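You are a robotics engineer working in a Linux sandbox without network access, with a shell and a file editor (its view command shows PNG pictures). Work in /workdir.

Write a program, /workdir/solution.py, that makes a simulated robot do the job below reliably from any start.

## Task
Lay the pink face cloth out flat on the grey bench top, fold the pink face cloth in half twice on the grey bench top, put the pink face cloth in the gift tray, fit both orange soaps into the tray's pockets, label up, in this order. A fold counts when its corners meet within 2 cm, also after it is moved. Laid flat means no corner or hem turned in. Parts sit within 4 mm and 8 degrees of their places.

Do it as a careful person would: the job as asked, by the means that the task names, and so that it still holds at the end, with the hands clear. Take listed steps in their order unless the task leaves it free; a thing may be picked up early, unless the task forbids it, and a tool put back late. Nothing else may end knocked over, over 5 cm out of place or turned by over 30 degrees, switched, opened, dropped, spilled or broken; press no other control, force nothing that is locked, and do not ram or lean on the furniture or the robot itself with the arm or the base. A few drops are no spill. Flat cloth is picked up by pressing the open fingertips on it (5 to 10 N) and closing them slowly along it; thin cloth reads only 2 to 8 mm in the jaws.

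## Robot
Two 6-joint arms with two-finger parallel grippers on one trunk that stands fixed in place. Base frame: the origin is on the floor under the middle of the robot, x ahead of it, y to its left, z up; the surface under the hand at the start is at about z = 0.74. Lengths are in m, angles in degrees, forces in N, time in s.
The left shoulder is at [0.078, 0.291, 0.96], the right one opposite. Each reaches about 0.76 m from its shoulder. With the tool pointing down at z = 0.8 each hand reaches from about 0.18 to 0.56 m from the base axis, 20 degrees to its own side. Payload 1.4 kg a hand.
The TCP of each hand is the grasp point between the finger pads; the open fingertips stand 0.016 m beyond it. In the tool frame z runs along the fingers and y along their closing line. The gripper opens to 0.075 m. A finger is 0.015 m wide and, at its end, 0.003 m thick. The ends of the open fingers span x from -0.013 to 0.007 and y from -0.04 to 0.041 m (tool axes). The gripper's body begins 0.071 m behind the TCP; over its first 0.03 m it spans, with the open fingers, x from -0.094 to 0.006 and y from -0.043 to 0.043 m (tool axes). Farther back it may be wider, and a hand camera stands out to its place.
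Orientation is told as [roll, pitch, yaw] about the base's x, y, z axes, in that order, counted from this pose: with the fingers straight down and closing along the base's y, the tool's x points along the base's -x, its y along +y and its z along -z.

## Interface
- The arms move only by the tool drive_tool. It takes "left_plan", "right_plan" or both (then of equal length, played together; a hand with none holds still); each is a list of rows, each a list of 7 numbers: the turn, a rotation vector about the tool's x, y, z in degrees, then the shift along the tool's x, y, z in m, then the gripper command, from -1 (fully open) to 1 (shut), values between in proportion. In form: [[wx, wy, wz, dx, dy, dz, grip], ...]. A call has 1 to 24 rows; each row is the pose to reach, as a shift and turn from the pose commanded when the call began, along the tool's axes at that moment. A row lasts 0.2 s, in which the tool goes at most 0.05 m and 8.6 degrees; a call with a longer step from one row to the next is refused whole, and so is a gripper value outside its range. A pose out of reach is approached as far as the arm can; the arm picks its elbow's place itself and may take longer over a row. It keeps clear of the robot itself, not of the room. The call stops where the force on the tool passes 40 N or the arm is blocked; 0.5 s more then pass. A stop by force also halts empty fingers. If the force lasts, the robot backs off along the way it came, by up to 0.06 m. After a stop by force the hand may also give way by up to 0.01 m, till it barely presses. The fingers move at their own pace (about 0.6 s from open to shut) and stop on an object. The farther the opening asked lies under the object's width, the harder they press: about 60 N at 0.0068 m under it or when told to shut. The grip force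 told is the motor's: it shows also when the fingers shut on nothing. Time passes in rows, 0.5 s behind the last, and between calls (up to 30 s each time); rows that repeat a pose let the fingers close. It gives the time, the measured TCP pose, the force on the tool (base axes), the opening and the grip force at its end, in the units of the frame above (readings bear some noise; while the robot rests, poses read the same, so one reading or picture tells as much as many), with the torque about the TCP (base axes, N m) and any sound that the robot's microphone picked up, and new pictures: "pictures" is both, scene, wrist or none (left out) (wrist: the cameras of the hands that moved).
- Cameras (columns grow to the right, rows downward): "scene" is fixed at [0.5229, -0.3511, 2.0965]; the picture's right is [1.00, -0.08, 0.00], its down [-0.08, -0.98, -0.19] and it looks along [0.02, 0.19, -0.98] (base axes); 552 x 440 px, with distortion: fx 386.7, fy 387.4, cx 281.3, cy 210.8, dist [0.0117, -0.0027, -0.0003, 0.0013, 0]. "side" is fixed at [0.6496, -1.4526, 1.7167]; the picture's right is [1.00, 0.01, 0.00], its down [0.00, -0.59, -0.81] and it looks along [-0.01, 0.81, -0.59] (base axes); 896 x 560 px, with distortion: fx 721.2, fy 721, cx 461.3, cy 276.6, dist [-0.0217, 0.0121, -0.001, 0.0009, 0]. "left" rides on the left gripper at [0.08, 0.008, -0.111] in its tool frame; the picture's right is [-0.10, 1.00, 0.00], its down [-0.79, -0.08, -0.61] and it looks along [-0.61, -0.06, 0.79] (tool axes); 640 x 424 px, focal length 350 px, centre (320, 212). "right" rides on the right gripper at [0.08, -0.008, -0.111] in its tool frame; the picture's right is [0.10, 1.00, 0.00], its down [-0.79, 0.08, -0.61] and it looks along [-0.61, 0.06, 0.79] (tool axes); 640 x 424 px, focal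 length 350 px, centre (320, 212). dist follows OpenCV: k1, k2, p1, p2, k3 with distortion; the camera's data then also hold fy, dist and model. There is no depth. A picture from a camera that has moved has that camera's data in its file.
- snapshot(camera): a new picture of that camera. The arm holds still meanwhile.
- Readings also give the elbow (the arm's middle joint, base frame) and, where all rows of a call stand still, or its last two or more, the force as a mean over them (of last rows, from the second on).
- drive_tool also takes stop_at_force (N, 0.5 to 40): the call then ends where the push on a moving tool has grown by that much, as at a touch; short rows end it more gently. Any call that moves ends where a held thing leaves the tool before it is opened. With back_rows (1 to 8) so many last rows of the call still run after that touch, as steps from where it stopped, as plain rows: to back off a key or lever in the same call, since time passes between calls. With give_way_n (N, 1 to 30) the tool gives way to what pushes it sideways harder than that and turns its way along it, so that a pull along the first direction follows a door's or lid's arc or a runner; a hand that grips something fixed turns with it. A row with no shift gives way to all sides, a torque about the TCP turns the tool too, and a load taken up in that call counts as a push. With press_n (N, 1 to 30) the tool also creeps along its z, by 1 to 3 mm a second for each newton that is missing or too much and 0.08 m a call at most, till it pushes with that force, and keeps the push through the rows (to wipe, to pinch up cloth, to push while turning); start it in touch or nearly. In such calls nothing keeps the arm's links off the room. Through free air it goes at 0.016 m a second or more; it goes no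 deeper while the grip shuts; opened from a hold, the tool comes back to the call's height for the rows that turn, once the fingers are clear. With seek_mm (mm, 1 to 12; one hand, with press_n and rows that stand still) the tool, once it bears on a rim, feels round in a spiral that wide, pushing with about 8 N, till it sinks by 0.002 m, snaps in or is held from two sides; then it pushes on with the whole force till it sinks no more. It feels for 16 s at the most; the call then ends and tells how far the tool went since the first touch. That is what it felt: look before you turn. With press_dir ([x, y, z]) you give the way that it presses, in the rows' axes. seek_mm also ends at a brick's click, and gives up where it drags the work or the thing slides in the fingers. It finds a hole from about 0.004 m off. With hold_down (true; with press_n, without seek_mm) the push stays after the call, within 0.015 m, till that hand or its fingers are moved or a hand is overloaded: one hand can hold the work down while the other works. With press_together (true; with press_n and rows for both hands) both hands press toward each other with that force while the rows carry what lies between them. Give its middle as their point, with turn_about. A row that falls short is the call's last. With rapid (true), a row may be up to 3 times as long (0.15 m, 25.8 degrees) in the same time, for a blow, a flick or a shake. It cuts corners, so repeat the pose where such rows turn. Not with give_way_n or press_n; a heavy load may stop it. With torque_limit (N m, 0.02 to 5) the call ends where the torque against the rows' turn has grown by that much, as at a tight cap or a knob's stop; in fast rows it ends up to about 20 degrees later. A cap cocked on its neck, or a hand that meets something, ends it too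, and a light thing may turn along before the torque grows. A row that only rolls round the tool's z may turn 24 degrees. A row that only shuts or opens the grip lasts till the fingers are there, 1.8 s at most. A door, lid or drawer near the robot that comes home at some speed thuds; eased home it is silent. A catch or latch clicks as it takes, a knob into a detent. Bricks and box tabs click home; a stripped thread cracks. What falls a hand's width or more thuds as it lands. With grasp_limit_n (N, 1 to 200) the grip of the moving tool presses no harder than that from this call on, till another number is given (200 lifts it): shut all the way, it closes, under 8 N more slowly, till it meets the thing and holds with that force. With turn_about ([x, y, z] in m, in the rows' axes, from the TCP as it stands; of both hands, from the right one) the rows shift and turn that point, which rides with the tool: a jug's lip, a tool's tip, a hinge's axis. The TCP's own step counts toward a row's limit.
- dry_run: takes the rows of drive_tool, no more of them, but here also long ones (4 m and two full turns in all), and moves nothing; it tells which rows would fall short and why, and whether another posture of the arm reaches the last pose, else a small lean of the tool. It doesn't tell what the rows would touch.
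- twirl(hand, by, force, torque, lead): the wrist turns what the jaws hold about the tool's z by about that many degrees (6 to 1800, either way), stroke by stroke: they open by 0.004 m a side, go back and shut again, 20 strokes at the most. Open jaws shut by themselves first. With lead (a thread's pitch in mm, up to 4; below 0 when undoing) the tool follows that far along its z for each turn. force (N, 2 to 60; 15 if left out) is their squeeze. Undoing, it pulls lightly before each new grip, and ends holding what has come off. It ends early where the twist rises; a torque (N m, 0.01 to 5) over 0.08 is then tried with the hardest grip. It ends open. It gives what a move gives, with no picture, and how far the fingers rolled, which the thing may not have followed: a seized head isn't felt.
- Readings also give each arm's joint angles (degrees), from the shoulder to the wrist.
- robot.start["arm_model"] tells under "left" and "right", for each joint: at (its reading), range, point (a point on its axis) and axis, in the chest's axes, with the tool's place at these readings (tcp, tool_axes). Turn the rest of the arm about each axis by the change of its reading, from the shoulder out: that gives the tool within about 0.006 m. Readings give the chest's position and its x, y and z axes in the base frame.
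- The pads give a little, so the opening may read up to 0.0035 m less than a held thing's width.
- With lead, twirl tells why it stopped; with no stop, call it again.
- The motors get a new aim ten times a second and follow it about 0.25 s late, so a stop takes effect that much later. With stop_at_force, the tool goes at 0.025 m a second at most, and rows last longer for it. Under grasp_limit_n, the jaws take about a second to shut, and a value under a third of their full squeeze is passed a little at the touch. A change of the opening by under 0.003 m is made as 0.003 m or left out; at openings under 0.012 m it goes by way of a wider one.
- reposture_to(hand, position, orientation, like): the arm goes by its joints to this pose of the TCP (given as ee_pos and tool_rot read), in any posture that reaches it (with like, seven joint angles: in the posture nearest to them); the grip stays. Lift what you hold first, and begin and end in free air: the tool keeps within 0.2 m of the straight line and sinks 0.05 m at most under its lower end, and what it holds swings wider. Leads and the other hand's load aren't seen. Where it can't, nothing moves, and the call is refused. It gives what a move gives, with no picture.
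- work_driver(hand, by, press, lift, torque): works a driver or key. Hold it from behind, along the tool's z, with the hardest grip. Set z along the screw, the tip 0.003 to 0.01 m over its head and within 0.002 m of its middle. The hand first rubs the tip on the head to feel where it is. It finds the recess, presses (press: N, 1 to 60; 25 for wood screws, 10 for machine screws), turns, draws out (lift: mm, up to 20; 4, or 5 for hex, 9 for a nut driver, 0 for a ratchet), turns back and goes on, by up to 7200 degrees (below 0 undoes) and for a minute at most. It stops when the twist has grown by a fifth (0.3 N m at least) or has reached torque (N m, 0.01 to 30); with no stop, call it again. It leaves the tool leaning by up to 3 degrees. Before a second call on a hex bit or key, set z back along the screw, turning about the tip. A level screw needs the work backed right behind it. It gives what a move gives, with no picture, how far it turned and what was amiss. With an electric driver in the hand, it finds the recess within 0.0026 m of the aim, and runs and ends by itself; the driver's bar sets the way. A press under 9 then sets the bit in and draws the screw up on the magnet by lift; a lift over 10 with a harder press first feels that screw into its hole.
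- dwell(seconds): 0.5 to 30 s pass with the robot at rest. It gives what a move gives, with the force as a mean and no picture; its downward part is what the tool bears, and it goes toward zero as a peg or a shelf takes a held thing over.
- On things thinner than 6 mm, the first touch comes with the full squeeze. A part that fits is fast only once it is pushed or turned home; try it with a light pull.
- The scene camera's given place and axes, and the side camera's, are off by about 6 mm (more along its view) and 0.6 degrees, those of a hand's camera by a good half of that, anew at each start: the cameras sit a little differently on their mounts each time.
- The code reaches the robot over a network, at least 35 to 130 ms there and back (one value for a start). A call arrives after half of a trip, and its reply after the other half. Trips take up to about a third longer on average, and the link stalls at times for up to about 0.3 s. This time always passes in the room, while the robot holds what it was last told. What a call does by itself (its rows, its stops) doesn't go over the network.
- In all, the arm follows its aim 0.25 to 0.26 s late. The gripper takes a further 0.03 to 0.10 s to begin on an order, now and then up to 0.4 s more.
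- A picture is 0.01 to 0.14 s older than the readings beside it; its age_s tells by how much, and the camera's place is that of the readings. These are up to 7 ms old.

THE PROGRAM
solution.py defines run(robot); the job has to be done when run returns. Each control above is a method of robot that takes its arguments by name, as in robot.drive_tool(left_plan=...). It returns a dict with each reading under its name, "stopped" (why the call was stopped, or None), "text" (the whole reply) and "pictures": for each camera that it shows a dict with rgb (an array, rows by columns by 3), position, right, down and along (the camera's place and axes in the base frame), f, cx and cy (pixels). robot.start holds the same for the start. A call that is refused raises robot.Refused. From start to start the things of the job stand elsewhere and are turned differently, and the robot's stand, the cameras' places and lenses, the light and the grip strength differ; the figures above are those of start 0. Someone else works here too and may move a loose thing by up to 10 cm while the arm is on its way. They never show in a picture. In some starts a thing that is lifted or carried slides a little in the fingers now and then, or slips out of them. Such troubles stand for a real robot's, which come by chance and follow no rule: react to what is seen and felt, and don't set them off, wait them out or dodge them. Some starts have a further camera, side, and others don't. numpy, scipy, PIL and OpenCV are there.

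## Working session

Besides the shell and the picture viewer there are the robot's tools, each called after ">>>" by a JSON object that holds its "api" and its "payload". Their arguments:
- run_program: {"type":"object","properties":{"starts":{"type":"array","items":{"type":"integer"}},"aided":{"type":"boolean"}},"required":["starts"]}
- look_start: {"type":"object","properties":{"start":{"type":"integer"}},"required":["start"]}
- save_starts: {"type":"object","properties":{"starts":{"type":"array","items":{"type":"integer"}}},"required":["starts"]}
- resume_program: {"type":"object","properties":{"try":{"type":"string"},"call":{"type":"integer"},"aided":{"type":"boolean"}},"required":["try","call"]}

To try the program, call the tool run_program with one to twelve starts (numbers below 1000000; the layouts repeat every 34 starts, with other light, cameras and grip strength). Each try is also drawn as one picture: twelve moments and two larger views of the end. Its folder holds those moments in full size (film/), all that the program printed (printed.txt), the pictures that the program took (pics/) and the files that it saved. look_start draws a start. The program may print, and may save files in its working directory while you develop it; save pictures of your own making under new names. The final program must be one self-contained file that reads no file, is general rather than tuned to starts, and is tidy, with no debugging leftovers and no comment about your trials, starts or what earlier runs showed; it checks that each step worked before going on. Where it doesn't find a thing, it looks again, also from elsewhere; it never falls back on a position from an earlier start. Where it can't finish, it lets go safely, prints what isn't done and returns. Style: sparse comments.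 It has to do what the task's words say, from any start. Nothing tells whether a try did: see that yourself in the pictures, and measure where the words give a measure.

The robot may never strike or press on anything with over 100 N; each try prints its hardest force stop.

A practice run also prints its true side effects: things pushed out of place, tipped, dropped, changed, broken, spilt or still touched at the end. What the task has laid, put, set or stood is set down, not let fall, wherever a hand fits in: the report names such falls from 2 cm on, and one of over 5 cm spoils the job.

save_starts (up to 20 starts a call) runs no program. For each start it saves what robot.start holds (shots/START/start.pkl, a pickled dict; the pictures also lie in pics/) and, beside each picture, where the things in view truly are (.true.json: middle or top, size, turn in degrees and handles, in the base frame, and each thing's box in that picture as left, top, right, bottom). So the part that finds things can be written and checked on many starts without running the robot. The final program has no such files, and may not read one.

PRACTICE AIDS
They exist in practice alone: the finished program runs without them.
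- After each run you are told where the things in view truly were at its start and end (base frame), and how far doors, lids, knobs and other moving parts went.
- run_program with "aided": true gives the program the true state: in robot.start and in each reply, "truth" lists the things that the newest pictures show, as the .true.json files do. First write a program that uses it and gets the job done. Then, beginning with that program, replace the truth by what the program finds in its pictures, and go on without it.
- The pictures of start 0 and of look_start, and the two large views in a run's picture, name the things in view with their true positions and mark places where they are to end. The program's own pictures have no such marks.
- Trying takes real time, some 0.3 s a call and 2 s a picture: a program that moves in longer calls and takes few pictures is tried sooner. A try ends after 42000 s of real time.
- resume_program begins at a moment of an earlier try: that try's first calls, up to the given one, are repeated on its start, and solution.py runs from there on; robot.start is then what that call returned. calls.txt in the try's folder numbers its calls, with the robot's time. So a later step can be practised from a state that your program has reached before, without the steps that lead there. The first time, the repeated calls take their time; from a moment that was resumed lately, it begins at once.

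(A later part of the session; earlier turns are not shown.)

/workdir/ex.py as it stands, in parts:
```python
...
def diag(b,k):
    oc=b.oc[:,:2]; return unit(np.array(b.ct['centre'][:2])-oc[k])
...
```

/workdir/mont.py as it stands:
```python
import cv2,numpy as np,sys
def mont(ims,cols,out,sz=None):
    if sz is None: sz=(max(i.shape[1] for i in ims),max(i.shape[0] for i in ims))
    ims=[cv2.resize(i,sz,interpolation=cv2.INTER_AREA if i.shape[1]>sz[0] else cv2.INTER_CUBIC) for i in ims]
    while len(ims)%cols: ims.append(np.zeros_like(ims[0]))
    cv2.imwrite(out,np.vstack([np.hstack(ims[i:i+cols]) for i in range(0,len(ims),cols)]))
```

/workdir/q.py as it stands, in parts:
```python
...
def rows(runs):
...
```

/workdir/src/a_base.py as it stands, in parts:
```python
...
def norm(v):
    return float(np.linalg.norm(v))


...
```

```bash
cd /workdir && cat src/b_vision.py; ls runs/058_start216* runs/058_start216/pics | head -120 | tr '\n' ' '
```

```text
# ---------------------------------------------------------------- pictures

# Corners of a finger in the tool frame, y counted outward from its pad.
FINGER = np.array([[0.008, 0, 0.016], [0.008, 0.003, 0.016], [-0.013, 0, 0.016], [-0.013, 0.003, 0.016],
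                   [0.007, 0.025, -0.05], [0.007, -0.001, -0.05], [-0.05, -0.001, -0.05],
                   [-0.04, 0.028, -0.05], [0.007, 0.025, -0.075]])
HOUSING = np.array([[x, y, z] for x in (0.006, -0.09) for y in (-0.046, 0.046) for z in (-0.056, -0.1)])


class View:
    """A picture with its camera, and its colours as measured against the grey bench."""

    def __init__(self, picture):
        self.rgb = np.asarray(picture['rgb'], np.float32)
        self.at = np.array(picture['position'], float)
        u, _, vt = np.linalg.svd([picture['right'], picture['down'], picture['along']])
        self.axes = u @ vt
        self.K = np.array([[picture['f'], 0, picture['cx']],
                           [0, picture.get('fy') or picture['f'], picture['cy']], [0, 0, 1.0]])
        self.dist = np.array(np.zeros(5) if picture.get('dist') is None else picture['dist'], float)
        self.seen = np.ones(self.rgb.shape[:2], np.uint8)
        self.grey = None

    def pixels(self, points):
        c = (np.asarray(points, float) - self.at) @ self.axes.T
        depth = np.maximum(c[..., 2], 1e-3)
        x, y = c[..., 0] / depth, c[..., 1] / depth
        k1, k2, p1, p2, k3 = self.dist
        r2 = np.minimum(x * x + y * y, 2.0)
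        g = 1 + r2 * (k1 + r2 * (k2 + r2 * k3))
        x, y = x * g + 2 * p1 * x * y + p2 * (r2 + 2 * x * x), y * g + p1 * (r2 + 2 * y * y) + 2 * p2 * x * y
        return np.stack([self.K[0, 0] * x + self.K[0, 2], self.K[1, 1] * y + self.K[1, 2]], -1)

    def hide(self, points):
        hull = cv2.convexHull(self.pixels(points).astype(np.int32))
        cv2.fillConvexPoly(self.seen, hull, 0)
        cv2.polylines(self.seen, [hull], True, 0, 4)

    def hide_gripper(self, p, R, width):
        for part in [HOUSING] + [(FINGER + [0, width / 2, 0]) * [1, s, 1] for s in (1, -1)]:
            self.hide(p + part @ R.T)

    def hide_pink(self):
        r, g, b = cv2.split(cv2.blur(self.rgb, (5, 5)) / self.grey)
        pink = (r > 1.1 * g) & (g - b < 0.03 * g + 0.4 * (r - g))
        pink = cv2.morphologyEx(pink.astype(np.uint8), cv2.MORPH_OPEN, np.ones((7, 7), np.uint8))
        self.seen[cv2.dilate(pink, np.ones((9, 9), np.uint8)) > 0] = 0

    def mount_error(self, p, R, width):
        """How far the camera sits from its given place, in tool axes, going by the fingertips."""
        ends = p + np.array([[0.007, s * (width / 2 + 0.0016), TIP] for s in (1, -1)]) @ R.T
        grey = cv2.GaussianBlur(self.rgb.mean(2), (0, 0), 0.8)
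        found = []
        for u, v in self.pixels(ends).astype(int):
            window = grey[v - 30:v + 40, u - 32:u + 33]
            dark, bright = np.percentile(window, (4, 60))
            labels = cv2.connectedComponents((window < (dark + bright) / 2).astype(np.uint8))[1]
            rows, columns = np.nonzero(labels == np.bincount(labels[-1], minlength=2)[1:].argmax() + 1)
            if bright < 1.6 * dark or not len(rows) or rows.min() < 3:
                return None
            end = columns[rows < rows.min() + 3]
            if np.ptp(end) > 14:
                return None
            found.append([u - 32 + end.mean(), v - 30 + rows.min() - 0.5])
        fit = least_squares(lambda d: (self.pixels(ends - R @ d) - found).ravel(), np.zeros(3), x_scale=0.001)
        return fit.x if abs(fit.fun).max() < 4 and norm(fit.x) < 0.015 else None

    def balance(self, region=None):
        """Take the commonest nearly colourless tone as the bench's grey."""
        rgb = cv2.blur(self.rgb, (5, 5))
        use = (self.seen > 0) if region is None else region
        px = rgb[use & (rgb.max(2) < 250) & (rgb.min(2) > 45)][::3]
        ab = np.log(px[:, [0, 2]] / px[:, 1:2])
        plain = (ab[:, 0] < 0.12) & (abs(ab[:, 1] + 0.03) < 0.18) & (ab[:, 0] > -0.22)
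        self.grey = np.median(px[plain], 0) if plain.sum() > 200 else np.full(3, 160.0)


class Patch:
    """A view redrawn from straight above on a level plane; columns run along x, rows along y."""

    def __init__(self, view, low, high, res, z=BENCH + 0.003):
        self.low, self.res = np.array(low, float), res
        xs, ys = np.meshgrid(np.arange(low[0], high[0], res), np.arange(low[1], high[1], res))
        uv = view.pixels(np.stack([xs, ys, np.full_like(xs, z)], -1)).astype(np.float32)
        rgb = cv2.remap(view.rgb, uv, None, cv2.INTER_LINEAR, borderMode=cv2.BORDER_REPLICATE)
        self.seen = cv2.remap(view.seen, uv, None, cv2.INTER_NEAREST) > 0
        self.xy = np.stack([xs, ys], -1)
        rgb = cv2.GaussianBlur(rgb, (0, 0), 0.8)
        self.glare = rgb[..., 0] > 249
        rgb = rgb * (view.grey[1] / view.grey)
        self.light = rgb[..., 1] / view.grey[1]
        self.red = (rgb[..., 0] - rgb[..., 1]) / (rgb[..., 1] + 12)
        self.yellow = (rgb[..., 1] - rgb[..., 2]) / (rgb[..., 1] + 12)
        self.rgb = rgb  #DEV

    def place(self, px):
        return self.low + np.asarray(px, float) * self.res

    def pink(self):
        level = np.where(self.yellow < 0.03 + 0.4 * self.red, self.red, 0).astype(np.float32)
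        size = int(0.03 / self.res) | 1
        smooth = cv2.blur(level, (size // 5 | 1, size // 5 | 1))
        peak = cv2.dilate(smooth, np.ones((size, size), np.uint8))
        # The cloth is the first thing to be overexposed, and then loses its colour.
        mask = (level > np.clip(0.5 * peak, 0.06, 0.17)) | (self.glare & (self.yellow < 0.09))
        mask &= self.seen & (self.light > 0.2)
        return cv2.morphologyEx(mask.astype(np.uint8), cv2.MORPH_OPEN, np.ones((3, 3), np.uint8))

    def wood(self):
        return ramp(self.yellow, 0.08, 0.18) * ramp(self.red, -0.08, -0.02) * self.seen

    def mean_over(self, level, yaw, *boxes):
        """At each place, the mean level in boxes (x, y, half length, half width) turned by yaw."""
        half = int(max(math.hypot(abs(x) + a, abs(y) + b) for x, y, a, b in boxes) / self.res) + 2
        xy = np.stack(np.meshgrid(*[np.arange(-half, half + 1) * self.res] * 2), -1)
        u, v = xy @ heading(yaw), xy @ heading(yaw + 90)
        kernel = sum(np.clip(0.5 + np.minimum(a - abs(u - x), b - abs(v - y)) / self.res, 0, 1)
                     for x, y, a, b in boxes)
        return cv2.filter2D(level.astype(np.float32), -1, kernel / kernel.sum(), borderType=cv2.BORDER_CONSTANT)


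def ramp(level, start, end):
    return np.clip((level - start) / (end - start), 0, 1)


def fit_line(points):
    middle = points.mean(0)
    return middle, np.linalg.svd(points - middle, full_matrices=False)[2][0]


def crossing(a, b):
    return a[0] + a[1] * np.linalg.solve(np.c_[a[1], -b[1]], b[0] - a[0])[0]


class Corner:
    def __init__(self, index, xy, inward, angle):
        self.index, self.xy, self.inward, self.angle = index, xy, inward, angle


class Outline:
    """The cloth's silhouette: points 2 mm apart, anticlockwise, and its corners."""

    STEP = 0.002

    def __init__(self, points):
        if cv2.contourArea(points.astype(np.float32), True) < 0:
            points = points[::-1]
        points = sum(np.roll(points, k, 0) for k in range(-2, 3)) / 5
        ring = np.vstack([points, points[:1]])
        run = np.r_[0, np.cumsum(np.linalg.norm(np.diff(ring, axis=0), axis=1))]
        at = np.arange(0, run[-1], self.STEP)
        self.points = np.c_[np.interp(at, run, ring[:, 0]), np.interp(at, run, ring[:, 1])]
        m = cv2.moments((self.points * 1000).astype(np.float32))
        self.area = m['m00'] / 1e6
        self.centre = np.array([m['m10'], m['m01']]) / m['m00'] / 1000
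        self.corners = self.find_corners()

    def stretch(self, a, b):
        return self.points[np.arange(a, b + 1) % len(self.points)]

    def find_corners(self):
        pts = self.points
        ahead = np.roll(pts, -14, 0) - np.roll(pts, -3, 0)
        behind = np.roll(pts, 3, 0) - np.roll(pts, 14, 0)
        bend = wrap(np.degrees(np.arctan2(ahead[:, 1], ahead[:, 0]) - np.arctan2(behind[:, 1], behind[:, 0])))
        bend = sum(np.roll(bend, k) for k in range(-3, 4)) / 7
        peak = np.max([np.roll(bend, k) for k in range(-12, 13)], 0)
        corners = []
        for i in np.flatnonzero((bend >= peak) & (bend > 38)):
            inward = unit(unit(ahead[i]) - unit(behind[i]))
            near = self.stretch(i - 6, i + 6)
            k = int(np.argmin(near @ inward))
            corners.append(Corner(i + k - 6, near[k], inward, 180 - bend[i]))
        return corners

    def between(self, a, b):
        return self.stretch(a.index, a.index + (b.index - a.index) % len(self.points))

    def bulge(self, a, b):
        """How far the outline strays from the straight line from corner a on to corner b."""
        return float(abs((self.between(a, b) - a.xy) @ left_of(unit(b.xy - a.xy))).max())

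    def quad(self):
        """The four crossings of the sides of the enclosing rectangle, each side fitted by itself."""
        box = cv2.boxPoints(cv2.minAreaRect((self.points * 1000).astype(np.float32))) / 1000
        if cv2.contourArea(box.astype(np.float32), True) < 0:
            box = box[::-1]
        ends = [int(np.argmin(np.linalg.norm(self.points - c, axis=1))) for c in box]
        lines = []
        for a, b in zip(ends, ends[1:] + ends[:1]):
            side = self.stretch(a, a + (b - a) % len(self.points))
            lines.append(fit_line(side[len(side) // 10:len(side) - len(side) // 10]))
        return np.array([crossing(lines[i - 1], lines[i]) for i in range(4)])

    def is_like(self, other):
        return np.linalg.norm(self.points[::5, None] - other.points, axis=2).min(1).mean() < 0.005

    def is_flat(self):
        if self.area < 0.955 * CLOTH ** 2:
            return False
        quad = self.quad()
        sides = np.linalg.norm(quad - np.roll(quad, 1, 0), axis=1)
        cut = max(np.linalg.norm(self.points - c, axis=1).min() for c in quad)
        return sides.min() > 0.955 * CLOTH and cut < 0.011

    def is_folded(self, length, width):
        """Whether it is about a rectangle of these shares of the cloth's side."""
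        if not -0.02 < self.area / CLOTH ** 2 - length * width < 0.075:
            return False
        quad = self.quad()
        sides = np.sort(np.linalg.norm(quad - np.roll(quad, 1, 0), axis=1))
        return abs(sides - 0.01 - CLOTH * np.repeat([width, length], 2)).max() < 0.035


def find_cloth(view):
    patch = Patch(view, (0.05, -0.85), (1.0, 0.95), 0.0015)
    mask = cv2.morphologyEx(patch.pink(), cv2.MORPH_CLOSE, np.ones((3, 3), np.uint8))
    contours = cv2.findContours(mask, cv2.RETR_EXTERNAL, cv2.CHAIN_APPROX_NONE)[0]
    best, most = None, 0.03
    for contour in contours:
        if 0.006 < cv2.contourArea(contour) * patch.res ** 2 < 1.4 * CLOTH ** 2:
            inside = cv2.drawContours(np.zeros_like(mask), [contour], 0, 1, -1) > 0
            pinkness = np.percentile(patch.red[inside] - patch.yellow[inside], 80)
            if pinkness > most:
                best, most = contour, pinkness
    return None if best is None else Outline(patch.place(best[:, 0]))


def match_outline(view, points, xy, radius, search, z):
    """Where a hand camera sees the stretch of the outline round xy: the shift, or None."""
    res, half = 0.001, 1.5 * radius + search
    patch = Patch(view, xy - half, xy + half, res, BENCH + z)
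    sample = np.where(patch.seen, 2.0 * patch.pink() - 1, 0)
    pad = int(search / res)
    drawn = np.zeros(np.add(sample.shape, 2 * pad), np.uint8)
    cv2.fillPoly(drawn, [np.round(((points - patch.low) / res + pad) * 8).astype(np.int32)], 1, shift=3)
    drawn = 2 * drawn.astype(np.float32) - 1
    shifts = (pad - np.stack(np.meshgrid(np.arange(2 * pad + 1), np.arange(2 * pad + 1)), -1)) * res
    shift = np.zeros(2)
    for spread in (max(radius, 0.8 * search), radius, radius):
        weight = np.exp(-((patch.xy - xy - shift) ** 2).sum(-1) / (2 * spread ** 2)) * patch.seen
        if (weight * (sample > 0)).sum() < 0.03 * weight.sum():
            return None
        score = cv2.matchTemplate(drawn, (sample * weight / weight.sum()).astype(np.float32), cv2.TM_CCORR)
        best = np.unravel_index(np.argmax(score - 0.015 * (shifts ** 2).sum(-1) / search ** 2), score.shape)
        shift = shifts[best]
    DBG['match'] = round(float(score[best]), 2)  #DEV
    return shift if score[best] > 0.7 and abs(shift).max() < search else None


def span_of(view, xy, way, out, heights):
    """The length of a fold's lower part from its free end to its crease, along the side near xy; or None."""
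    span = 0.0
    for ahead, z in zip((way, -way), heights):
        patch = Patch(view, xy - 0.17, xy + 0.17, 0.0008, BENCH + z)
        mask = cv2.morphologyEx(patch.pink(), cv2.MORPH_CLOSE, np.ones((5, 5), np.uint8))
        contours = cv2.findContours(mask, cv2.RETR_EXTERNAL, cv2.CHAIN_APPROX_NONE)[0]
        if not contours:
            return None
        x, y = np.array([ahead, out]) @ (patch.place(max(contours, key=cv2.contourArea)[:, 0]) - xy).T
        end = abs(y - 0.015) < 0.05
        end &= x > x[end].max(initial=0) - 0.02
        depth = y[end].max(initial=0) - y
        lane = end & (depth > 0.025) & (depth < 0.06)
        if not lane.any():
            return None
        span += np.median(x[lane])
    return span
runs/058_start216: calls.txt film film.png log.txt pics printed.txt shots.json solution.py  runs/058_start216/pics: 000_left.json 000_left.png 000_right.json 000_right.png 000_scene.json 000_scene.png 000_side.json 000_side.png 003_scene.json 003_scene.png 005_left.json 005_left.png 009_left.json 009_left.png 022_scene.json 022_scene.png 026_left.json 026_left.png 026_right.json 026_right.png 032_left.json 032_left.png 032_right.json 032_right.png 037_left.json 037_left.png 037_right.json 037_right.png 043_left.json 043_left.png 043_right.json 043_right.png 059_scene.json 059_scene.png 063_left.json 063_left.png 063_right.json 063_right.png 069_left.json 069_left.png 069_right.json 069_right.png 086_scene.json 086_scene.png 088_left.json 088_left.png 088_right.json 088_right.png 094_left.json 094_left.png 094_right.json 094_right.png 099_left.json 099_left.png 099_right.json 099_right.png 103_left.json 103_left.png 103_right.json 103_right.png 108_left.json 108_left.png 108_right.json 108_right.png 113_left.json 113_left.png 113_right.json 113_right.png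 120_left.json 120_left.png 120_right.json 120_right.png 123_left.json 123_left.png 123_right.json 123_right.png 127_left.json 127_left.png 127_right.json 127_right.png 132_left.json 132_left.png 132_right.json 132_right.png 138_left.json 138_left.png 138_right.json 138_right.png 151_scene.json 151_scene.png 153_left.json 153_left.png 157_left.json 157_left.png 159_left.json 159_left.png 165_left.json 165_left.png 167_left.json 167_left.png 170_left.json 170_left.png 176_left.json 176_left.png 184_left.json 184_left.png 188_left.json 188_left.png 192_left.json 
```

```bash
cd /workdir && ls runs/058_start218/pics | grep png | tr '\n' ' '; echo; cat mm.py; grep -n "FOLD\|STOW\|ST \|LOOK" runs/058_start218/log.txt | cut -c1-200; cat runs/058_start218/calls.txt | tail -130 | grep -i "pict\|snap" | cut -c1-160 | head -60
```

```text
000_left.png 000_right.png 000_scene.png 000_side.png 003_scene.png 005_left.png 010_left.png 023_scene.png 027_left.png 027_right.png 032_left.png 032_right.png 051_scene.png 053_left.png 053_right.png 059_left.png 059_right.png 065_left.png 065_right.png 072_left.png 072_right.png 076_left.png 076_right.png 079_left.png 079_right.png 085_left.png 085_right.png 091_left.png 091_right.png 104_scene.png 106_left.png 112_left.png 114_left.png 118_left.png 121_left.png 125_left.png 131_left.png 140_left.png 143_left.png 148_left.png 162_scene.png 164_right.png 166_right.png 171_right.png 176_right.png 179_right.png 184_scene.png 189_right.png 192_right.png 196_right.png 200_scene.png 202_right.png 206_right.png 208_right.png 211_right.png 213_right.png 217_right.png 220_right.png 221_right.png 224_right.png 228_scene.png 230_right.png 233_right.png 236_right.png 238_right.png 241_right.png 246_right.png 251_right.png 252_right.png 255_right.png 
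import cv2,sys
from mont import mont
ims=[]
for a in sys.argv[2:]:
    run,*ns=a.split(',')
    for n in ns:
        import glob
        f=glob.glob(f'runs/{run}/pics/{n}*.png')[0]; im=cv2.imread(f)
        if 'scene' in f:
            import numpy as np
            h=cv2.cvtColor(im,cv2.COLOR_BGR2LAB)[...,1].astype(int); h=cv2.blur(h.astype(np.float32),(15,15)); y,x=np.unravel_index(h.argmax(),h.shape)
            im=cv2.resize(cv2.getRectSubPix(im,(150,100),(float(x),float(y))),(640,424),interpolation=cv2.INTER_CUBIC)
        elif 'side' not in f: im=im[::-1,::-1].copy()
        cv2.putText(im,run[4:]+' '+n,(3,24),0,0.8,(0,0,255),2); ims.append(im)
mont(ims,int(sys.argv[1]),'v/m0.png',(400,265))
1:LOOK t=4/5 area=0.47 angles=[100, 107, 95, 95] open=0.48 top=0.793 oc=[[0.641, 0.245, 0.742], [0.519, 0.257, 0.746], [0.534, 0.127, 0.743], [0.698, 0.119, 0.743]]
9:LOOK t=36/97 area=0.73 angles=[89, 116, 79, 95] open=0.74 top=0.766 oc=[[0.466, 0.305, 0.743], [0.269, 0.287, 0.744], [0.425, 0.082, 0.743], [0.593, 0.201, 0.743]]
28:LOOK t=74/214 area=1.00 angles=[100, 93, 96, 96] open=1.0 top=0.749 oc=[[0.576, 0.297, 0.743], [0.31, 0.289, 0.745], [0.314, 0.028, 0.743], [0.575, 0.029, 0.743]]
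29:FOLD1
94:LOOK t=123/371 area=0.51 angles=[106, 103, 98, 99] open=0.51 top=0.766 oc=[[0.448, 0.297, 0.743], [0.458, 0.275, 0.757], [0.466, 0.017, 0.751], [0.472, 0.04, 0.743]]
95:ST fold1 B-A[-6, -23] C-D[10, -22] z [3, 11, 17, 3] A [473, 36] D [453, 294] top 26 t=123
96:FOLD2
131:LOOK t=174/495 area=0.27 angles=[106, 94, 101, 100] open=0.27 top=0.783 oc=[[0.456, 0.032, 0.763], [0.468, 0.019, 0.757], [0.473, 0.017, 0.745], [0.478, 0.04, 0.743]]
132:ST fold2 B[-23, 6] C[-20, 11] D[-7, 22] max=24 z [3, 5, 17, 23] A [12, -480] top 43 t=174
133:STOW
145:ST held B[3, 1] C[-2, 6] D[-2, 10] max=11 z [8, 15, 25, 35] A [9, -476] top 43 t=196
151:ST down B[-2, 5] C[-6, 11] D[-4, 13] max=13 z [36, 45, 56, 65] A [92, -801] top 65 t=210
153:ST open B[-25, 4] C[-22, 2] D[-2, 1] max=26 z [8, 8, 18, 27] A [83, -803] top 44 t=213
155:LOOK t=219/661 area=0.27 angles=[99, 122, 110, 105] open=0.26 top=0.784 oc=[[0.629, -0.504, 0.767], [0.614, -0.517, 0.758], [0.61, -0.518, 0.748], [0.631, -0.504, 0.748]]
156:ST stow B[-25, 5] C[-21, 3] D[-1, 1] max=25 z [8, 8, 18, 27] A [82, -803] top 44 t=219
140 174.2 s snapshot
160 204.0 s snapshot
175 219.2 s snapshot
201 255.9 s snapshot
```

```bash
cd /workdir && python3 mm.py 4 058_start218,091_left,091_right,104_scene,106_left,112_left,114_left,118_left,121_left,125_left,162_scene,166_right,171_right,176_right,196_right,200_scene,202_right
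```

```text
(no output)
```

View /workdir/v/m0.png

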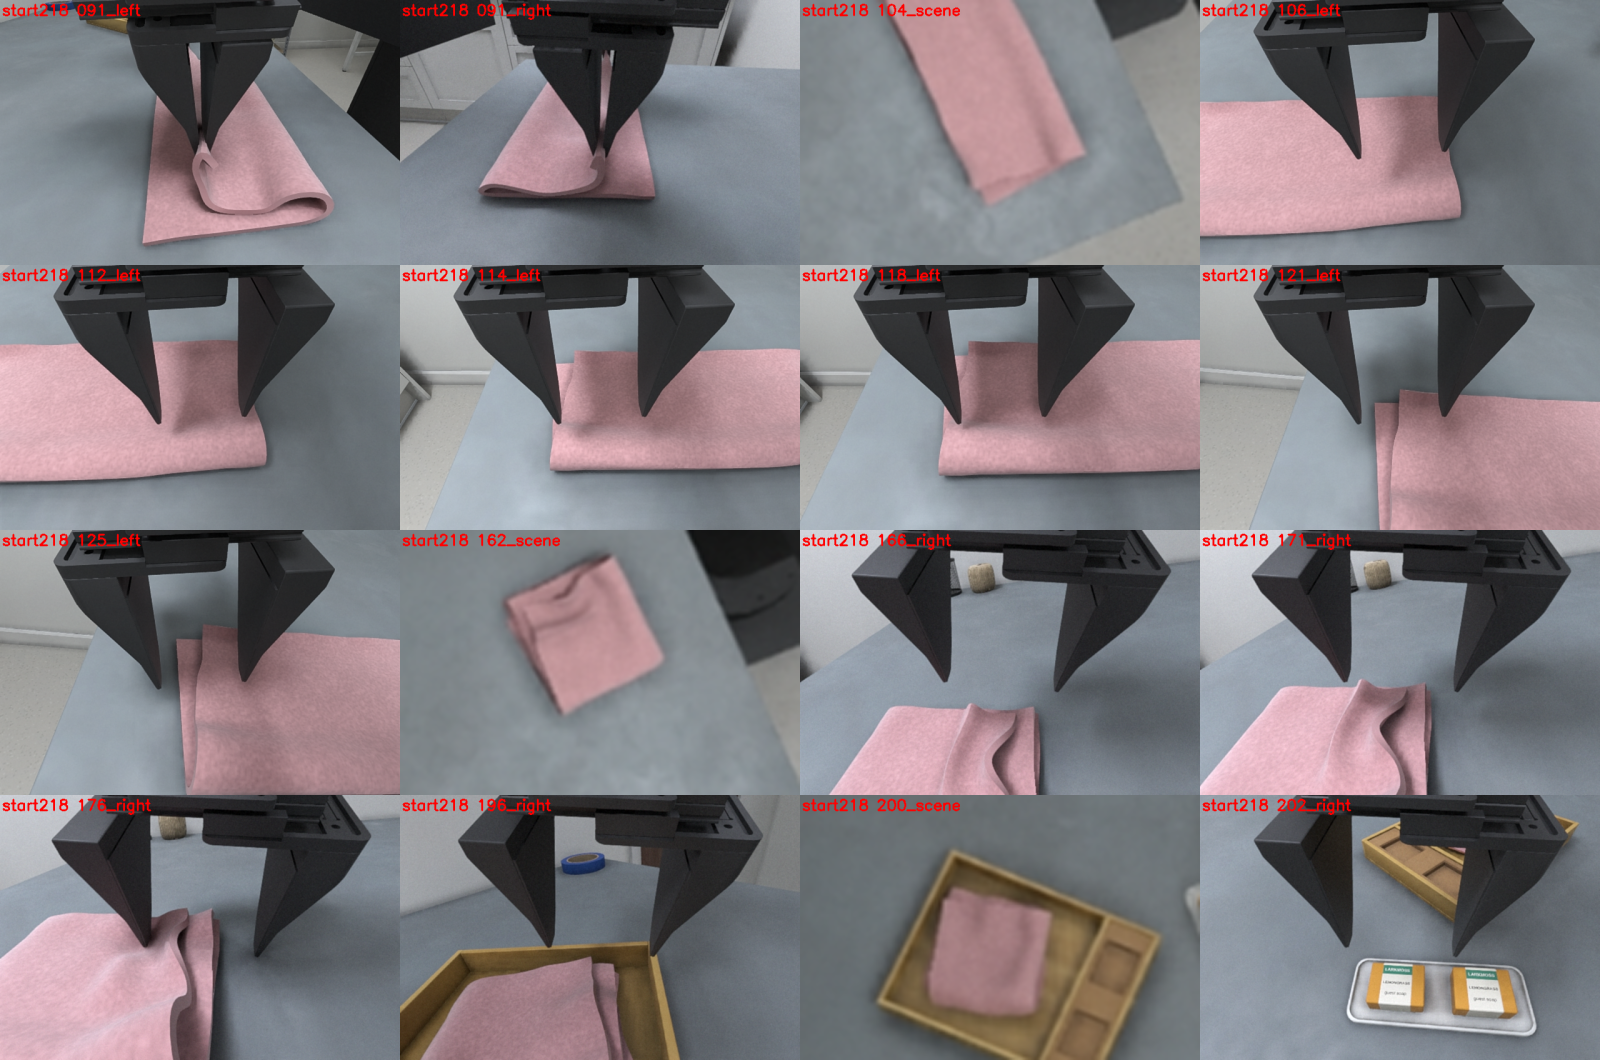

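```bash
cd /workdir && for r in $(seq -w 1 61); do f=$(ls -d runs/0${r}_* 2>/dev/null | head -1); [ -n "$f" ] && echo "$r $(ls -d runs/0${r}_* | wc -l) $(grep -A1 'def stow(' $f/solution.py | tail -1 | cut -c1-130)"; done; for f in src/x2[0-9].py src/x3[0-9].py; do echo "== $f: $(head -3 $f | tr '\n' ' ' | cut -c1-200)"; done
```

```text
03 1 
04 3 
05 12 
06 12 
07 12 
08 6 
09 12         """Hang the packet from its open side and lay it in the tray, the same side up."""
10 12         """Hang the packet from its crease and draw it over the rim into the tray."""
11 8         """Hang the packet from its crease and draw it over the rim into the tray."""
12 6         """Hang the packet from its crease and draw it over the rim into the tray."""
13 12         """Take the packet by its spine and draw it down into the tray."""
14 12         """Take the packet by its spine and draw it down into the tray."""
15 1         """Take the packet by its open side and draw it down into the tray."""
16 12         """Take the packet by its open side and draw it down into the tray."""
17 1         """Take the packet by its open side and draw it down into the tray."""
18 1         """Take the packet by its open side and draw it down into the tray."""
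19 1         """Take the packet by its open side and draw it down into the tray."""
20 1         """Take the packet by its open side and draw it down into the tray."""
21 1         """Take the packet by its open side and draw it down into the tray."""
22 1         """Take the packet by its open side and draw it down into the tray."""
23 1         """Take the packet by its open side and draw it down into the tray."""
24 1         """Take the packet by its open side and draw it down into the tray."""
25 1         """Take the packet by its open side and draw it down into the tray."""
26 12         """Take the packet by its open side and draw it down into the tray."""
27 1         """Take the packet by its open side and draw it down into the tray."""
28 12         """Take the packet by its open side and draw it down into the tray."""
29 1         """Take the packet by its open side and draw it down into the tray."""
30 1         """Take the packet by its open side and draw it down into the tray."""
31 1         """Take the packet by its open side and draw it down into the tray."""
32 1         """Take the packet by its open side and draw it down into the tray."""
33 1         """Take the packet by its open side and draw it down into the tray."""
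34 1         """Take the packet by its open side and draw it down into the tray."""
35 1         """Take the packet by its open side and draw it down into the tray."""
36 1         """Take the packet by its open side and draw it down into the tray."""
37 1         """Take the packet by its open side and draw it down into the tray."""
38 4         """Take the packet by its spine and draw it over the tray's rim, so that the open side trails in."""
39 4         """Take the packet by its spine and draw it over the tray's rim, so that the open side trails in."""
40 12         """Lift the packet by its spine till the layers hang free, and lay it down again; returns its new way."""
41 12         """Scoop the packet up by its open end and draw it down into the tray."""
42 1         """Scoop the packet up by its open end and draw it down into the tray."""
44 12         """Scoop the packet up by its open end and draw it down into the tray."""
45 12         """Scoop the packet up beside its open corner and draw it down into the tray."""
46 12         """Scoop the packet up beside its open corner and draw it down into the tray."""
47 12         """Scoop the packet up beside its open corner and draw it down into the tray."""
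49 12         """Scoop the packet up beside its open corner and draw it down into the tray."""
50 12         """Scoop the packet up beside its open corner and draw it down into the tray."""
51 12         """Scoop the packet up beside its open corner and draw it down into the tray."""
52 1         """Scoop the packet up beside its open corner and draw it down into the tray."""
53 12         """Scoop the packet up beside its open corner and draw it down into the tray."""
54 12         """Scoop the packet up beside its open corner and draw it down into the tray."""
55 1         """Scoop the packet up beside its open corner and draw it down into the tray."""
56 12         """Scoop the packet up beside its open corner and draw it down into the tray."""
57 12         """Scoop the packet up beside its open corner and draw it down into the tray."""
58 12         """Scoop the packet up beside its open corner and draw it down into the tray."""
59 1         """Scoop the packet up beside its open corner and draw it down into the tray."""
60 12         """Scoop the packet up beside its open corner and draw it down into the tray."""
61 12         """Scoop the packet up beside its open corner and draw it down into the tray."""
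== src/x20.py:  def jpinch(job, shape, spots, width, profile, push, layers=1):     rig=job.rig; self=job 
== src/x21.py:  def corners_now():     return np.array(TRUTH['pink face cloth']['own_corners'])[VAR['order']] 
== src/x22.py:  def ridge_stow(self, outline, to_tray=True, ku=0.045, kv=0.062, angle=0, push=9.0, limit=20):     rig, hand = self.rig, 'right' 
== src/x23.py:  def near_stow(self, outline):     log('STOW') 
== src/x24.py:  def trial(self, outline, hand, edge, inward, yaw, bite, out, step, land, low=0.004):     rig=self.rig; quad,u,v=self.frame_of(outline); at=edge+bite*inward; k=np.sign(left_of(heading(yaw))@inward) 
== src/x25.py:  def flip_stow(self, outline):     log('STOW') 
== src/x26.py:  def swivel(self, outline):     rig, hand = self.rig, 'left' 
== src/x27.py: STARTS=[0,1,6,7,11,13,14,16,17,20,21,23] def view(job,tag,xy,way,slopes,hands):     for slope in slopes: 
== src/x28.py: STARTS=[1,2,3,4,5,9,10,12,19,22,26,29] def defaults():     VAR.update(cap=365, attempts=9, gap=0.018, s3=0.045, d3=0.042, soap_attempts=4, lands=dict( 
== src/x29.py: def setup(robot):     dev_reply(robot.start); rig=Rig(robot); job=Cloth(rig)     for h in HANDS: rig.arms[h].width=0.0012 if h=='left' else 0.0 
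== src/x30.py: STARTS=[4,29,2,10,19,5,38,63,36,44,53,39] MID=[(0.06,0.15),(0.055,0.105),(0.035,0.068),(0.014,0.042),(0.003,0.028),(0,0.022)] DMID=[(0.11,0.19),(0.1,0.14),(0.065,0.1),(0.035,0.066),(0.015,0.04),(0.004
== src/x31.py: real_run=run def run(robot):     dev_reply(robot.start); VAR['cap']=CAP 
== src/x32.py: real_run=run def run(robot):     dev_reply(robot.start); VAR['cap']=CAP 
== src/x33.py: real_run=run def run(robot):     dev_reply(robot.start); VAR['cap']=CAP 
== src/x34.py: VARIANTS = [dict(land=l, rel=r) for r in ('pin', 'high', 'back', 'fast') for l in ('short', 'long')] def dev_hang(job, tag, hand, u):     job.rig.stay([hand], pictures='wrist'); c = TRUTH['pink face c
== src/x35.py: def cycle(self, outline, V):     log('STOW'); log('VARIANT', V)     rig, hand, bite = self.rig, 'right', V.get('bite', 0.046) 
== src/x36.py: VARIANTS = [dict(n='big', bite=0.054), dict(n='pin', bite=0.054, level=0.004), dict(n='firm', bite=0.054, bias=0.0005, push=11.0, level=0.008), dict(n='corner', bite=0.054, inset=0.018)] def put_in(se
== src/x37.py: def run(robot):     try:         job, o = resumed(robot) 
== src/x38.py: real_run=run def run(robot):     dev_reply(robot.start); VAR['cap']=CAP 
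== src/x39.py: def hanging(robot, floor):     dev_reply(robot.start); VAR['cap'] = 1e9     rig = Rig(robot); job = Cloth(rig) 
```

```bash
cd /workdir && python3 q.py 060 061 | cut -c1-120; cat src/x40.py; sed -n 1,60p src/d_things.py
```

```text
def cycle(self, outline, V):
    log('STOW'); log('VARIANT', V)
    rig, hand, bite = self.rig, 'right', V.get('bite', 0.054)
    quad, u, v = self.frame_of(outline, self.spine)
    at = quad[1] + V.get('inset', 0.02) * unit(quad[0] - quad[1]) + bite * u
    w = left_of(self.ahead); home = self.place(0.13, -0.08); yaw = bearing(u) - 90
    turns = self.steady(hand, (at - 0.025 * u, yaw, 8), (at, yaw, 40), (home + 0.06 * w, 0, 40), (home, 0, 35), (home - 0.025 * w, 0, 10), least=VAR['least'])
    if not turns: return self.slide(quad, self.place(0.08, -0.06))
    R = tool(yaw, pitch_of(turns[0])); log('  plans', [(0, round(pitch_of(R)), 0)])
    spot = Spot(at, quad[1] + 0.02 * v, R, u, V.get('step', 0.012))
    if not self.pinch(quad, {hand: spot}, min(bite + 0.018, 0.074), 4, True, 8.0): return
    rig.stay([hand], pictures='wrist'); dev_state('held', u, v)
    if rig.width(hand) < 0.005:
        log('NOTE thin', rig.width(hand)); return self.unroll({hand: spot}, 0.013, bite + 0.012)
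    end = Spot(home, None, tool(0, pitch_of(R)), w, 0.008, spot.trim)
    def down(*stops, **options):
        return self.carry({hand: [(end.at + x * w + y * left_of(w), self.floor[hand] + z, None, end.stop(0, 0, 0.004 * (z > 0.03))[3]) for x, y, z in stops]}, **options)
    self.carry({hand: [(spot.at + x * u, z) for x, z in ((0.005, 0.045), (0.025, 0.095), (0.03, 0.18))]}, {hand: spot.stop(0, 0)[3]})
    D = V.get('D', DESCENT)
    down(D[0], step=0.025, hold=1)
    down(*D[1:5], step=0.012)
    down(*D[5:], step=0.01, hold=1, pictures='wrist'); dev_state('down', w, left_of(w))
    self.unroll({hand: end}, V.get('level', 0.013), min(bite + 0.012, 0.074), draw=V.get('draw', 0.0))
    self.spine = w
real_run=run
def run(robot):
    dev_reply(robot.start); VAR['cap']=CAP
    key=int(abs(robot.start['pictures']['scene']['position'][0])*1e4)
    VAR['least']=(6,12,16)[key//7%3]
    Soaps.fill=lambda self:None
    def put_in(self, outline):
        if not outline.is_folded(0.5,0.5): return outline
        VAR['cap']=1e9
        for i in range(N):
            if not 0.2 < outline.area / CLOTH ** 2 < 0.34: break
            k=(i+key)%len(VARIANTS)
            outline = self.attempt(cycle, self, outline, dict(VARIANTS[k],k=k))
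            dev_state('stow', self.spine, left_of(self.spine)); log('BED area', round(outline.area / CLOTH ** 2, 3))
        raise TimeoutError
    Cloth.put_in=put_in
    try: real_run(robot)
    except TimeoutError: pass
    except Exception: log('  | EXC',traceback.format_exc()[-600:])
    log('END',NOW[0])
CAP=240; N=6
H=DESCENT[:4]
VARIANTS=[dict(D=H+((0.01,0.01,0.046),(0,0,0.032),(0,0,0.026)),level=0.021),
 dict(D=H+((0.01,0.01,0.05),(0,0,0.038),(0,0,0.032)),level=0.029),
 dict(D=H+((0.004,0.01,0.046),(-0.006,0,0.033),(-0.003,0,0.026)),level=0.021,inset=0.014,draw=0.006)]

# ---------------------------------------------------------------- the tray and the soaps

# The tray's frame lies at the middle of its rim, x toward the pockets; a soap's at its centre, x lengthwise.
TRAY = np.array([0.134, 0.103, 0.032])
WALL, DIVIDER = 0.006, 0.069
BED, HALF_BED = np.array([-0.031, 0, -0.027]), 0.097
POCKETS = np.array([[0.1, 0.0462, -0.003], [0.1, -0.0462, -0.003]])
LIP, POCKET_DEPTH = np.array([0.022, 0.0277, 0]), 0.008
SOAP, ROUND, BAND = np.array([0.026, 0.02, 0.01]), 0.0018, 0.0143
CUBE = np.array([[x, y, z] for x in (1, -1) for y in (1, -1) for z in (1, -1)])
BRIGHT, WARM, WOODEN = np.array([[0.4, 0.4, 0.4], [1, 0, -1], [1, 1, -1]])


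def level_pose(xy, z, yaw):
    return np.array([xy[0], xy[1], z]), rz(math.radians(yaw))


def points_of(pose, points):
    return pose[0] + np.asarray(points, float) @ pose[1].T


def within(frame, pose):
    """A pose as told in another's frame."""
    return frame[1].T @ (pose[0] - frame[0]), frame[1].T @ pose[1]


def carried(frame, pose):
    return frame[0] + frame[1] @ pose[0], frame[1] @ pose[1]


def tray_edges():
    """Edges as (start, end, the way across them, the colour that is lost on crossing)."""
    x, y = TRAY[:2] - WALL / 2
    bars = [((-x, y, 0), (x, y, 0)), ((x, y, 0), (x, -y, 0)), ((x, -y, 0), (-x, -y, 0)),
            ((-x, -y, 0), (-x, y, 0)), ((DIVIDER, y, 0), (DIVIDER, -y, 0))]
    edges = []
    for a, b in np.array(bars):
        run = unit(b - a) * WALL
        for out in (np.cross(run, UP), np.cross(UP, run)):
            edges.append((a + run + out / 2, b - run + out / 2, out, WOODEN))
    for pocket, side in itertools.product(POCKETS, ((1, 0, 0), (-1, 0, 0), (0, 1, 0), (0, -1, 0))):
        middle, run = pocket + side * LIP, 0.9 * np.cross(side, UP) * LIP
        edges.append((middle - run, middle + run, -np.array(side), BRIGHT))
    return edges


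def soap_edges(eye):
    """The edges of a soap that are seen from `eye`, a point in its frame."""
    x, y, z = np.eye(3)
    core, edges = SOAP - ROUND, []
    faces = [s * axis for axis in (z, y, x) for s in (1, -1)]
    shown = [face @ eye > abs(face) @ SOAP + 0.05 * norm(eye) for face in faces]
    for i, face in enumerate(faces):
        for j, other in enumerate(faces):
            if not shown[i] or face @ other or shown[j] and i > 0:
                continue
            run, axis = np.cross(face, other), (face + other) * core
            out = unit(face + other) if shown[j] else unit(np.cross(run, eye - axis))
            middle, end = axis + ROUND * out * np.sign(out @ (face + other)), abs(run) @ coreTraceback (most recent call last):
  File "/workdir/q.py", line 26, in <module>
    if 'stow' in c: print(c['name'],'f1',f(c['f1']),'|f2',f(c['fold2']),f"m{c['fold2m']:.0f}",'|d',f(c['stow']-c['fold2']),f"M{c['stowm']:.0f}",'|held',f(c['held']),f"w{c['w']:.1f} ez{c['ez']:.0f} ar{c['bed'][4]:.3f}",*c['notes'])
                                                                                                                                                                                                        ~~~~~~~~^^^
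IndexError: list index out of range
```

```bash
cd /workdir && cat > g1.py <<'E'
from q import *
R=[c for c in rows(['053','054','056','057','058']) if 'stow' in c and 'f1' in c]
print(len(R),[ (c['name'],c['stowm']) for c in R if c['stowm']>30])
S=[c for c in R if c['stowm']<=30]
F=np.array([c['f1'] for c in S]); Y=np.array([c['stow'] for c in S]); F2=np.array([c['fold2'] for c in S])
run=np.array([int(c['name'][:3]) for c in S])
X=np.c_[F-F.mean(0),np.ones(len(F))]
for nm,T in (('f2',F2),('fin',Y),('d',Y-F2)):
    W=np.linalg.lstsq(X,T,rcond=None)[0]; res=T-X@W
    for r in set(run): res[run==r]-=res[run==r].mean(0)
    print(nm,'\n',W.round(2),'\nres',res.std(0).round(1))
    if nm=='fin': RES=res; WW=W
def mx(v):
    P=np.concatenate([np.zeros((len(v),1,2)),v.reshape(-1,3,2)],1)
    return np.linalg.norm(P[:,:,None]-P[:,None],axis=3).max((1,2))
best=np.array([-10.5,0,-11.5,0,1.5,0])
rng=np.random.default_rng(0)
C=np.cov((F-F.mean(0)).T); print(F.mean(0).round(1),np.sqrt(np.diag(C)).round(1)); print(np.corrcoef(F.T).round(2))
for k in (1,0.7,0.5,0.3,0):
    f=rng.multivariate_normal(np.zeros(4),C,20000)*k
    v=best+f@WW[:4]+rng.multivariate_normal(np.zeros(6),np.cov(RES.T),20000)
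    print(k,(mx(v)<=20).mean())
X2=np.c_[F2-F2.mean(0),np.ones(len(F))]; W2=np.linalg.lstsq(X2,Y,rcond=None)[0]; r2=Y-X2@W2
for r in set(run): r2[run==r]-=r2[run==r].mean(0)
print('fin|f2\n',W2.round(2),r2.std(0).round(1), (mx(best+rng.multivariate_normal(np.zeros(6),np.cov(r2.T),20000))<=20).mean())
print(np.corrcoef(r2.T).round(2))
E
python3 g1.py
```

```text
58 [('053_110', 42.0), ('053_113', 32.0), ('053_129', 54.0), ('053_131', 32.0), ('056_206', 62.0), ('057_342', 43.0)]
f2 
 [[ 3.000e-02 -8.200e-01  5.000e-02 -5.900e-01  2.400e-01 -3.200e-01]
 [ 8.100e-01  1.000e-02  5.200e-01  8.000e-02  7.900e-01 -2.700e-01]
 [ 1.000e-02 -1.200e-01 -9.000e-02 -3.500e-01 -7.000e-02  3.400e-01]
 [ 2.000e-01 -2.100e-01  3.000e-02 -1.000e-02  5.200e-01  6.000e-02]
 [-1.142e+01  2.600e+00 -1.037e+01  4.210e+00  8.800e-01  7.980e+00]] 
res [1.2 1.2 2.  4.5 2.6 4.8]
fin 
 [[-5.000e-02 -8.900e-01 -7.000e-02 -7.000e-01  3.900e-01 -5.300e-01]
 [ 7.100e-01 -8.000e-02  2.500e-01  1.400e-01  3.300e-01 -1.000e-02]
 [-2.100e-01  1.200e-01 -9.000e-02 -1.000e-01 -3.300e-01  7.100e-01]
 [-6.700e-01  3.900e-01 -2.000e-02  6.300e-01  5.000e-01  5.700e-01]
 [-1.127e+01  2.630e+00 -1.223e+01  3.980e+00 -1.290e+00  2.060e+00]] 
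res [5.6 4.8 5.5 7.3 6.6 8.6]
d 
 [[-0.08 -0.07 -0.13 -0.11  0.15 -0.22]
 [-0.1  -0.09 -0.27  0.06 -0.46  0.26]
 [-0.22  0.24 -0.    0.25 -0.26  0.37]
 [-0.87  0.6  -0.05  0.64 -0.02  0.52]
 [ 0.15  0.04 -1.87 -0.23 -2.17 -5.92]] 
res [5.4 4.7 5.7 5.6 6.6 7.7]
[ -3.  -12.4   4.8 -15.4] [5.5 4.7 6.8 3.7]
[[ 1.    0.39  0.22  0.23]
 [ 0.39  1.   -0.27  0.71]
 [ 0.22 -0.27  1.   -0.48]
 [ 0.23  0.71 -0.48  1.  ]]
1 0.5767
0.7 0.65515
0.5 0.69795
0.3 0.7234
0 0.7379
fin|f2
 [[ 1.130e+00  5.400e-01  7.200e-01  6.300e-01  1.500e-01  1.000e+00]
 [ 1.000e-02  8.900e-01 -2.000e-02  1.000e-02 -5.200e-01 -8.000e-02]
 [ 2.700e-01 -2.500e-01  5.000e-01 -2.100e-01  2.900e-01  3.000e-02]
 [ 1.200e-01  0.000e+00  1.100e-01  9.100e-01  5.100e-01 -3.000e-02]
 [-6.700e-01 -2.900e-01 -5.700e-01 -2.500e-01  3.300e-01 -7.300e-01]
 [-5.000e-02 -4.000e-02  0.000e+00 -9.000e-02 -1.200e-01  7.900e-01]
 [-1.127e+01  2.630e+00 -1.223e+01  3.980e+00 -1.290e+00  2.060e+00]] [5.3 4.5 5.2 5.5 6.4 7.5] 0.824
[[ 1.   -0.45  0.8  -0.5   0.65 -0.51]
 [-0.45  1.   -0.25  0.87 -0.17  0.83]
 [ 0.8  -0.25  1.   -0.39  0.87 -0.44]
 [-0.5   0.87 -0.39  1.   -0.31  0.94]
 [ 0.65 -0.17  0.87 -0.31  1.   -0.42]
 [-0.51  0.83 -0.44  0.94 -0.42  1.  ]]
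```

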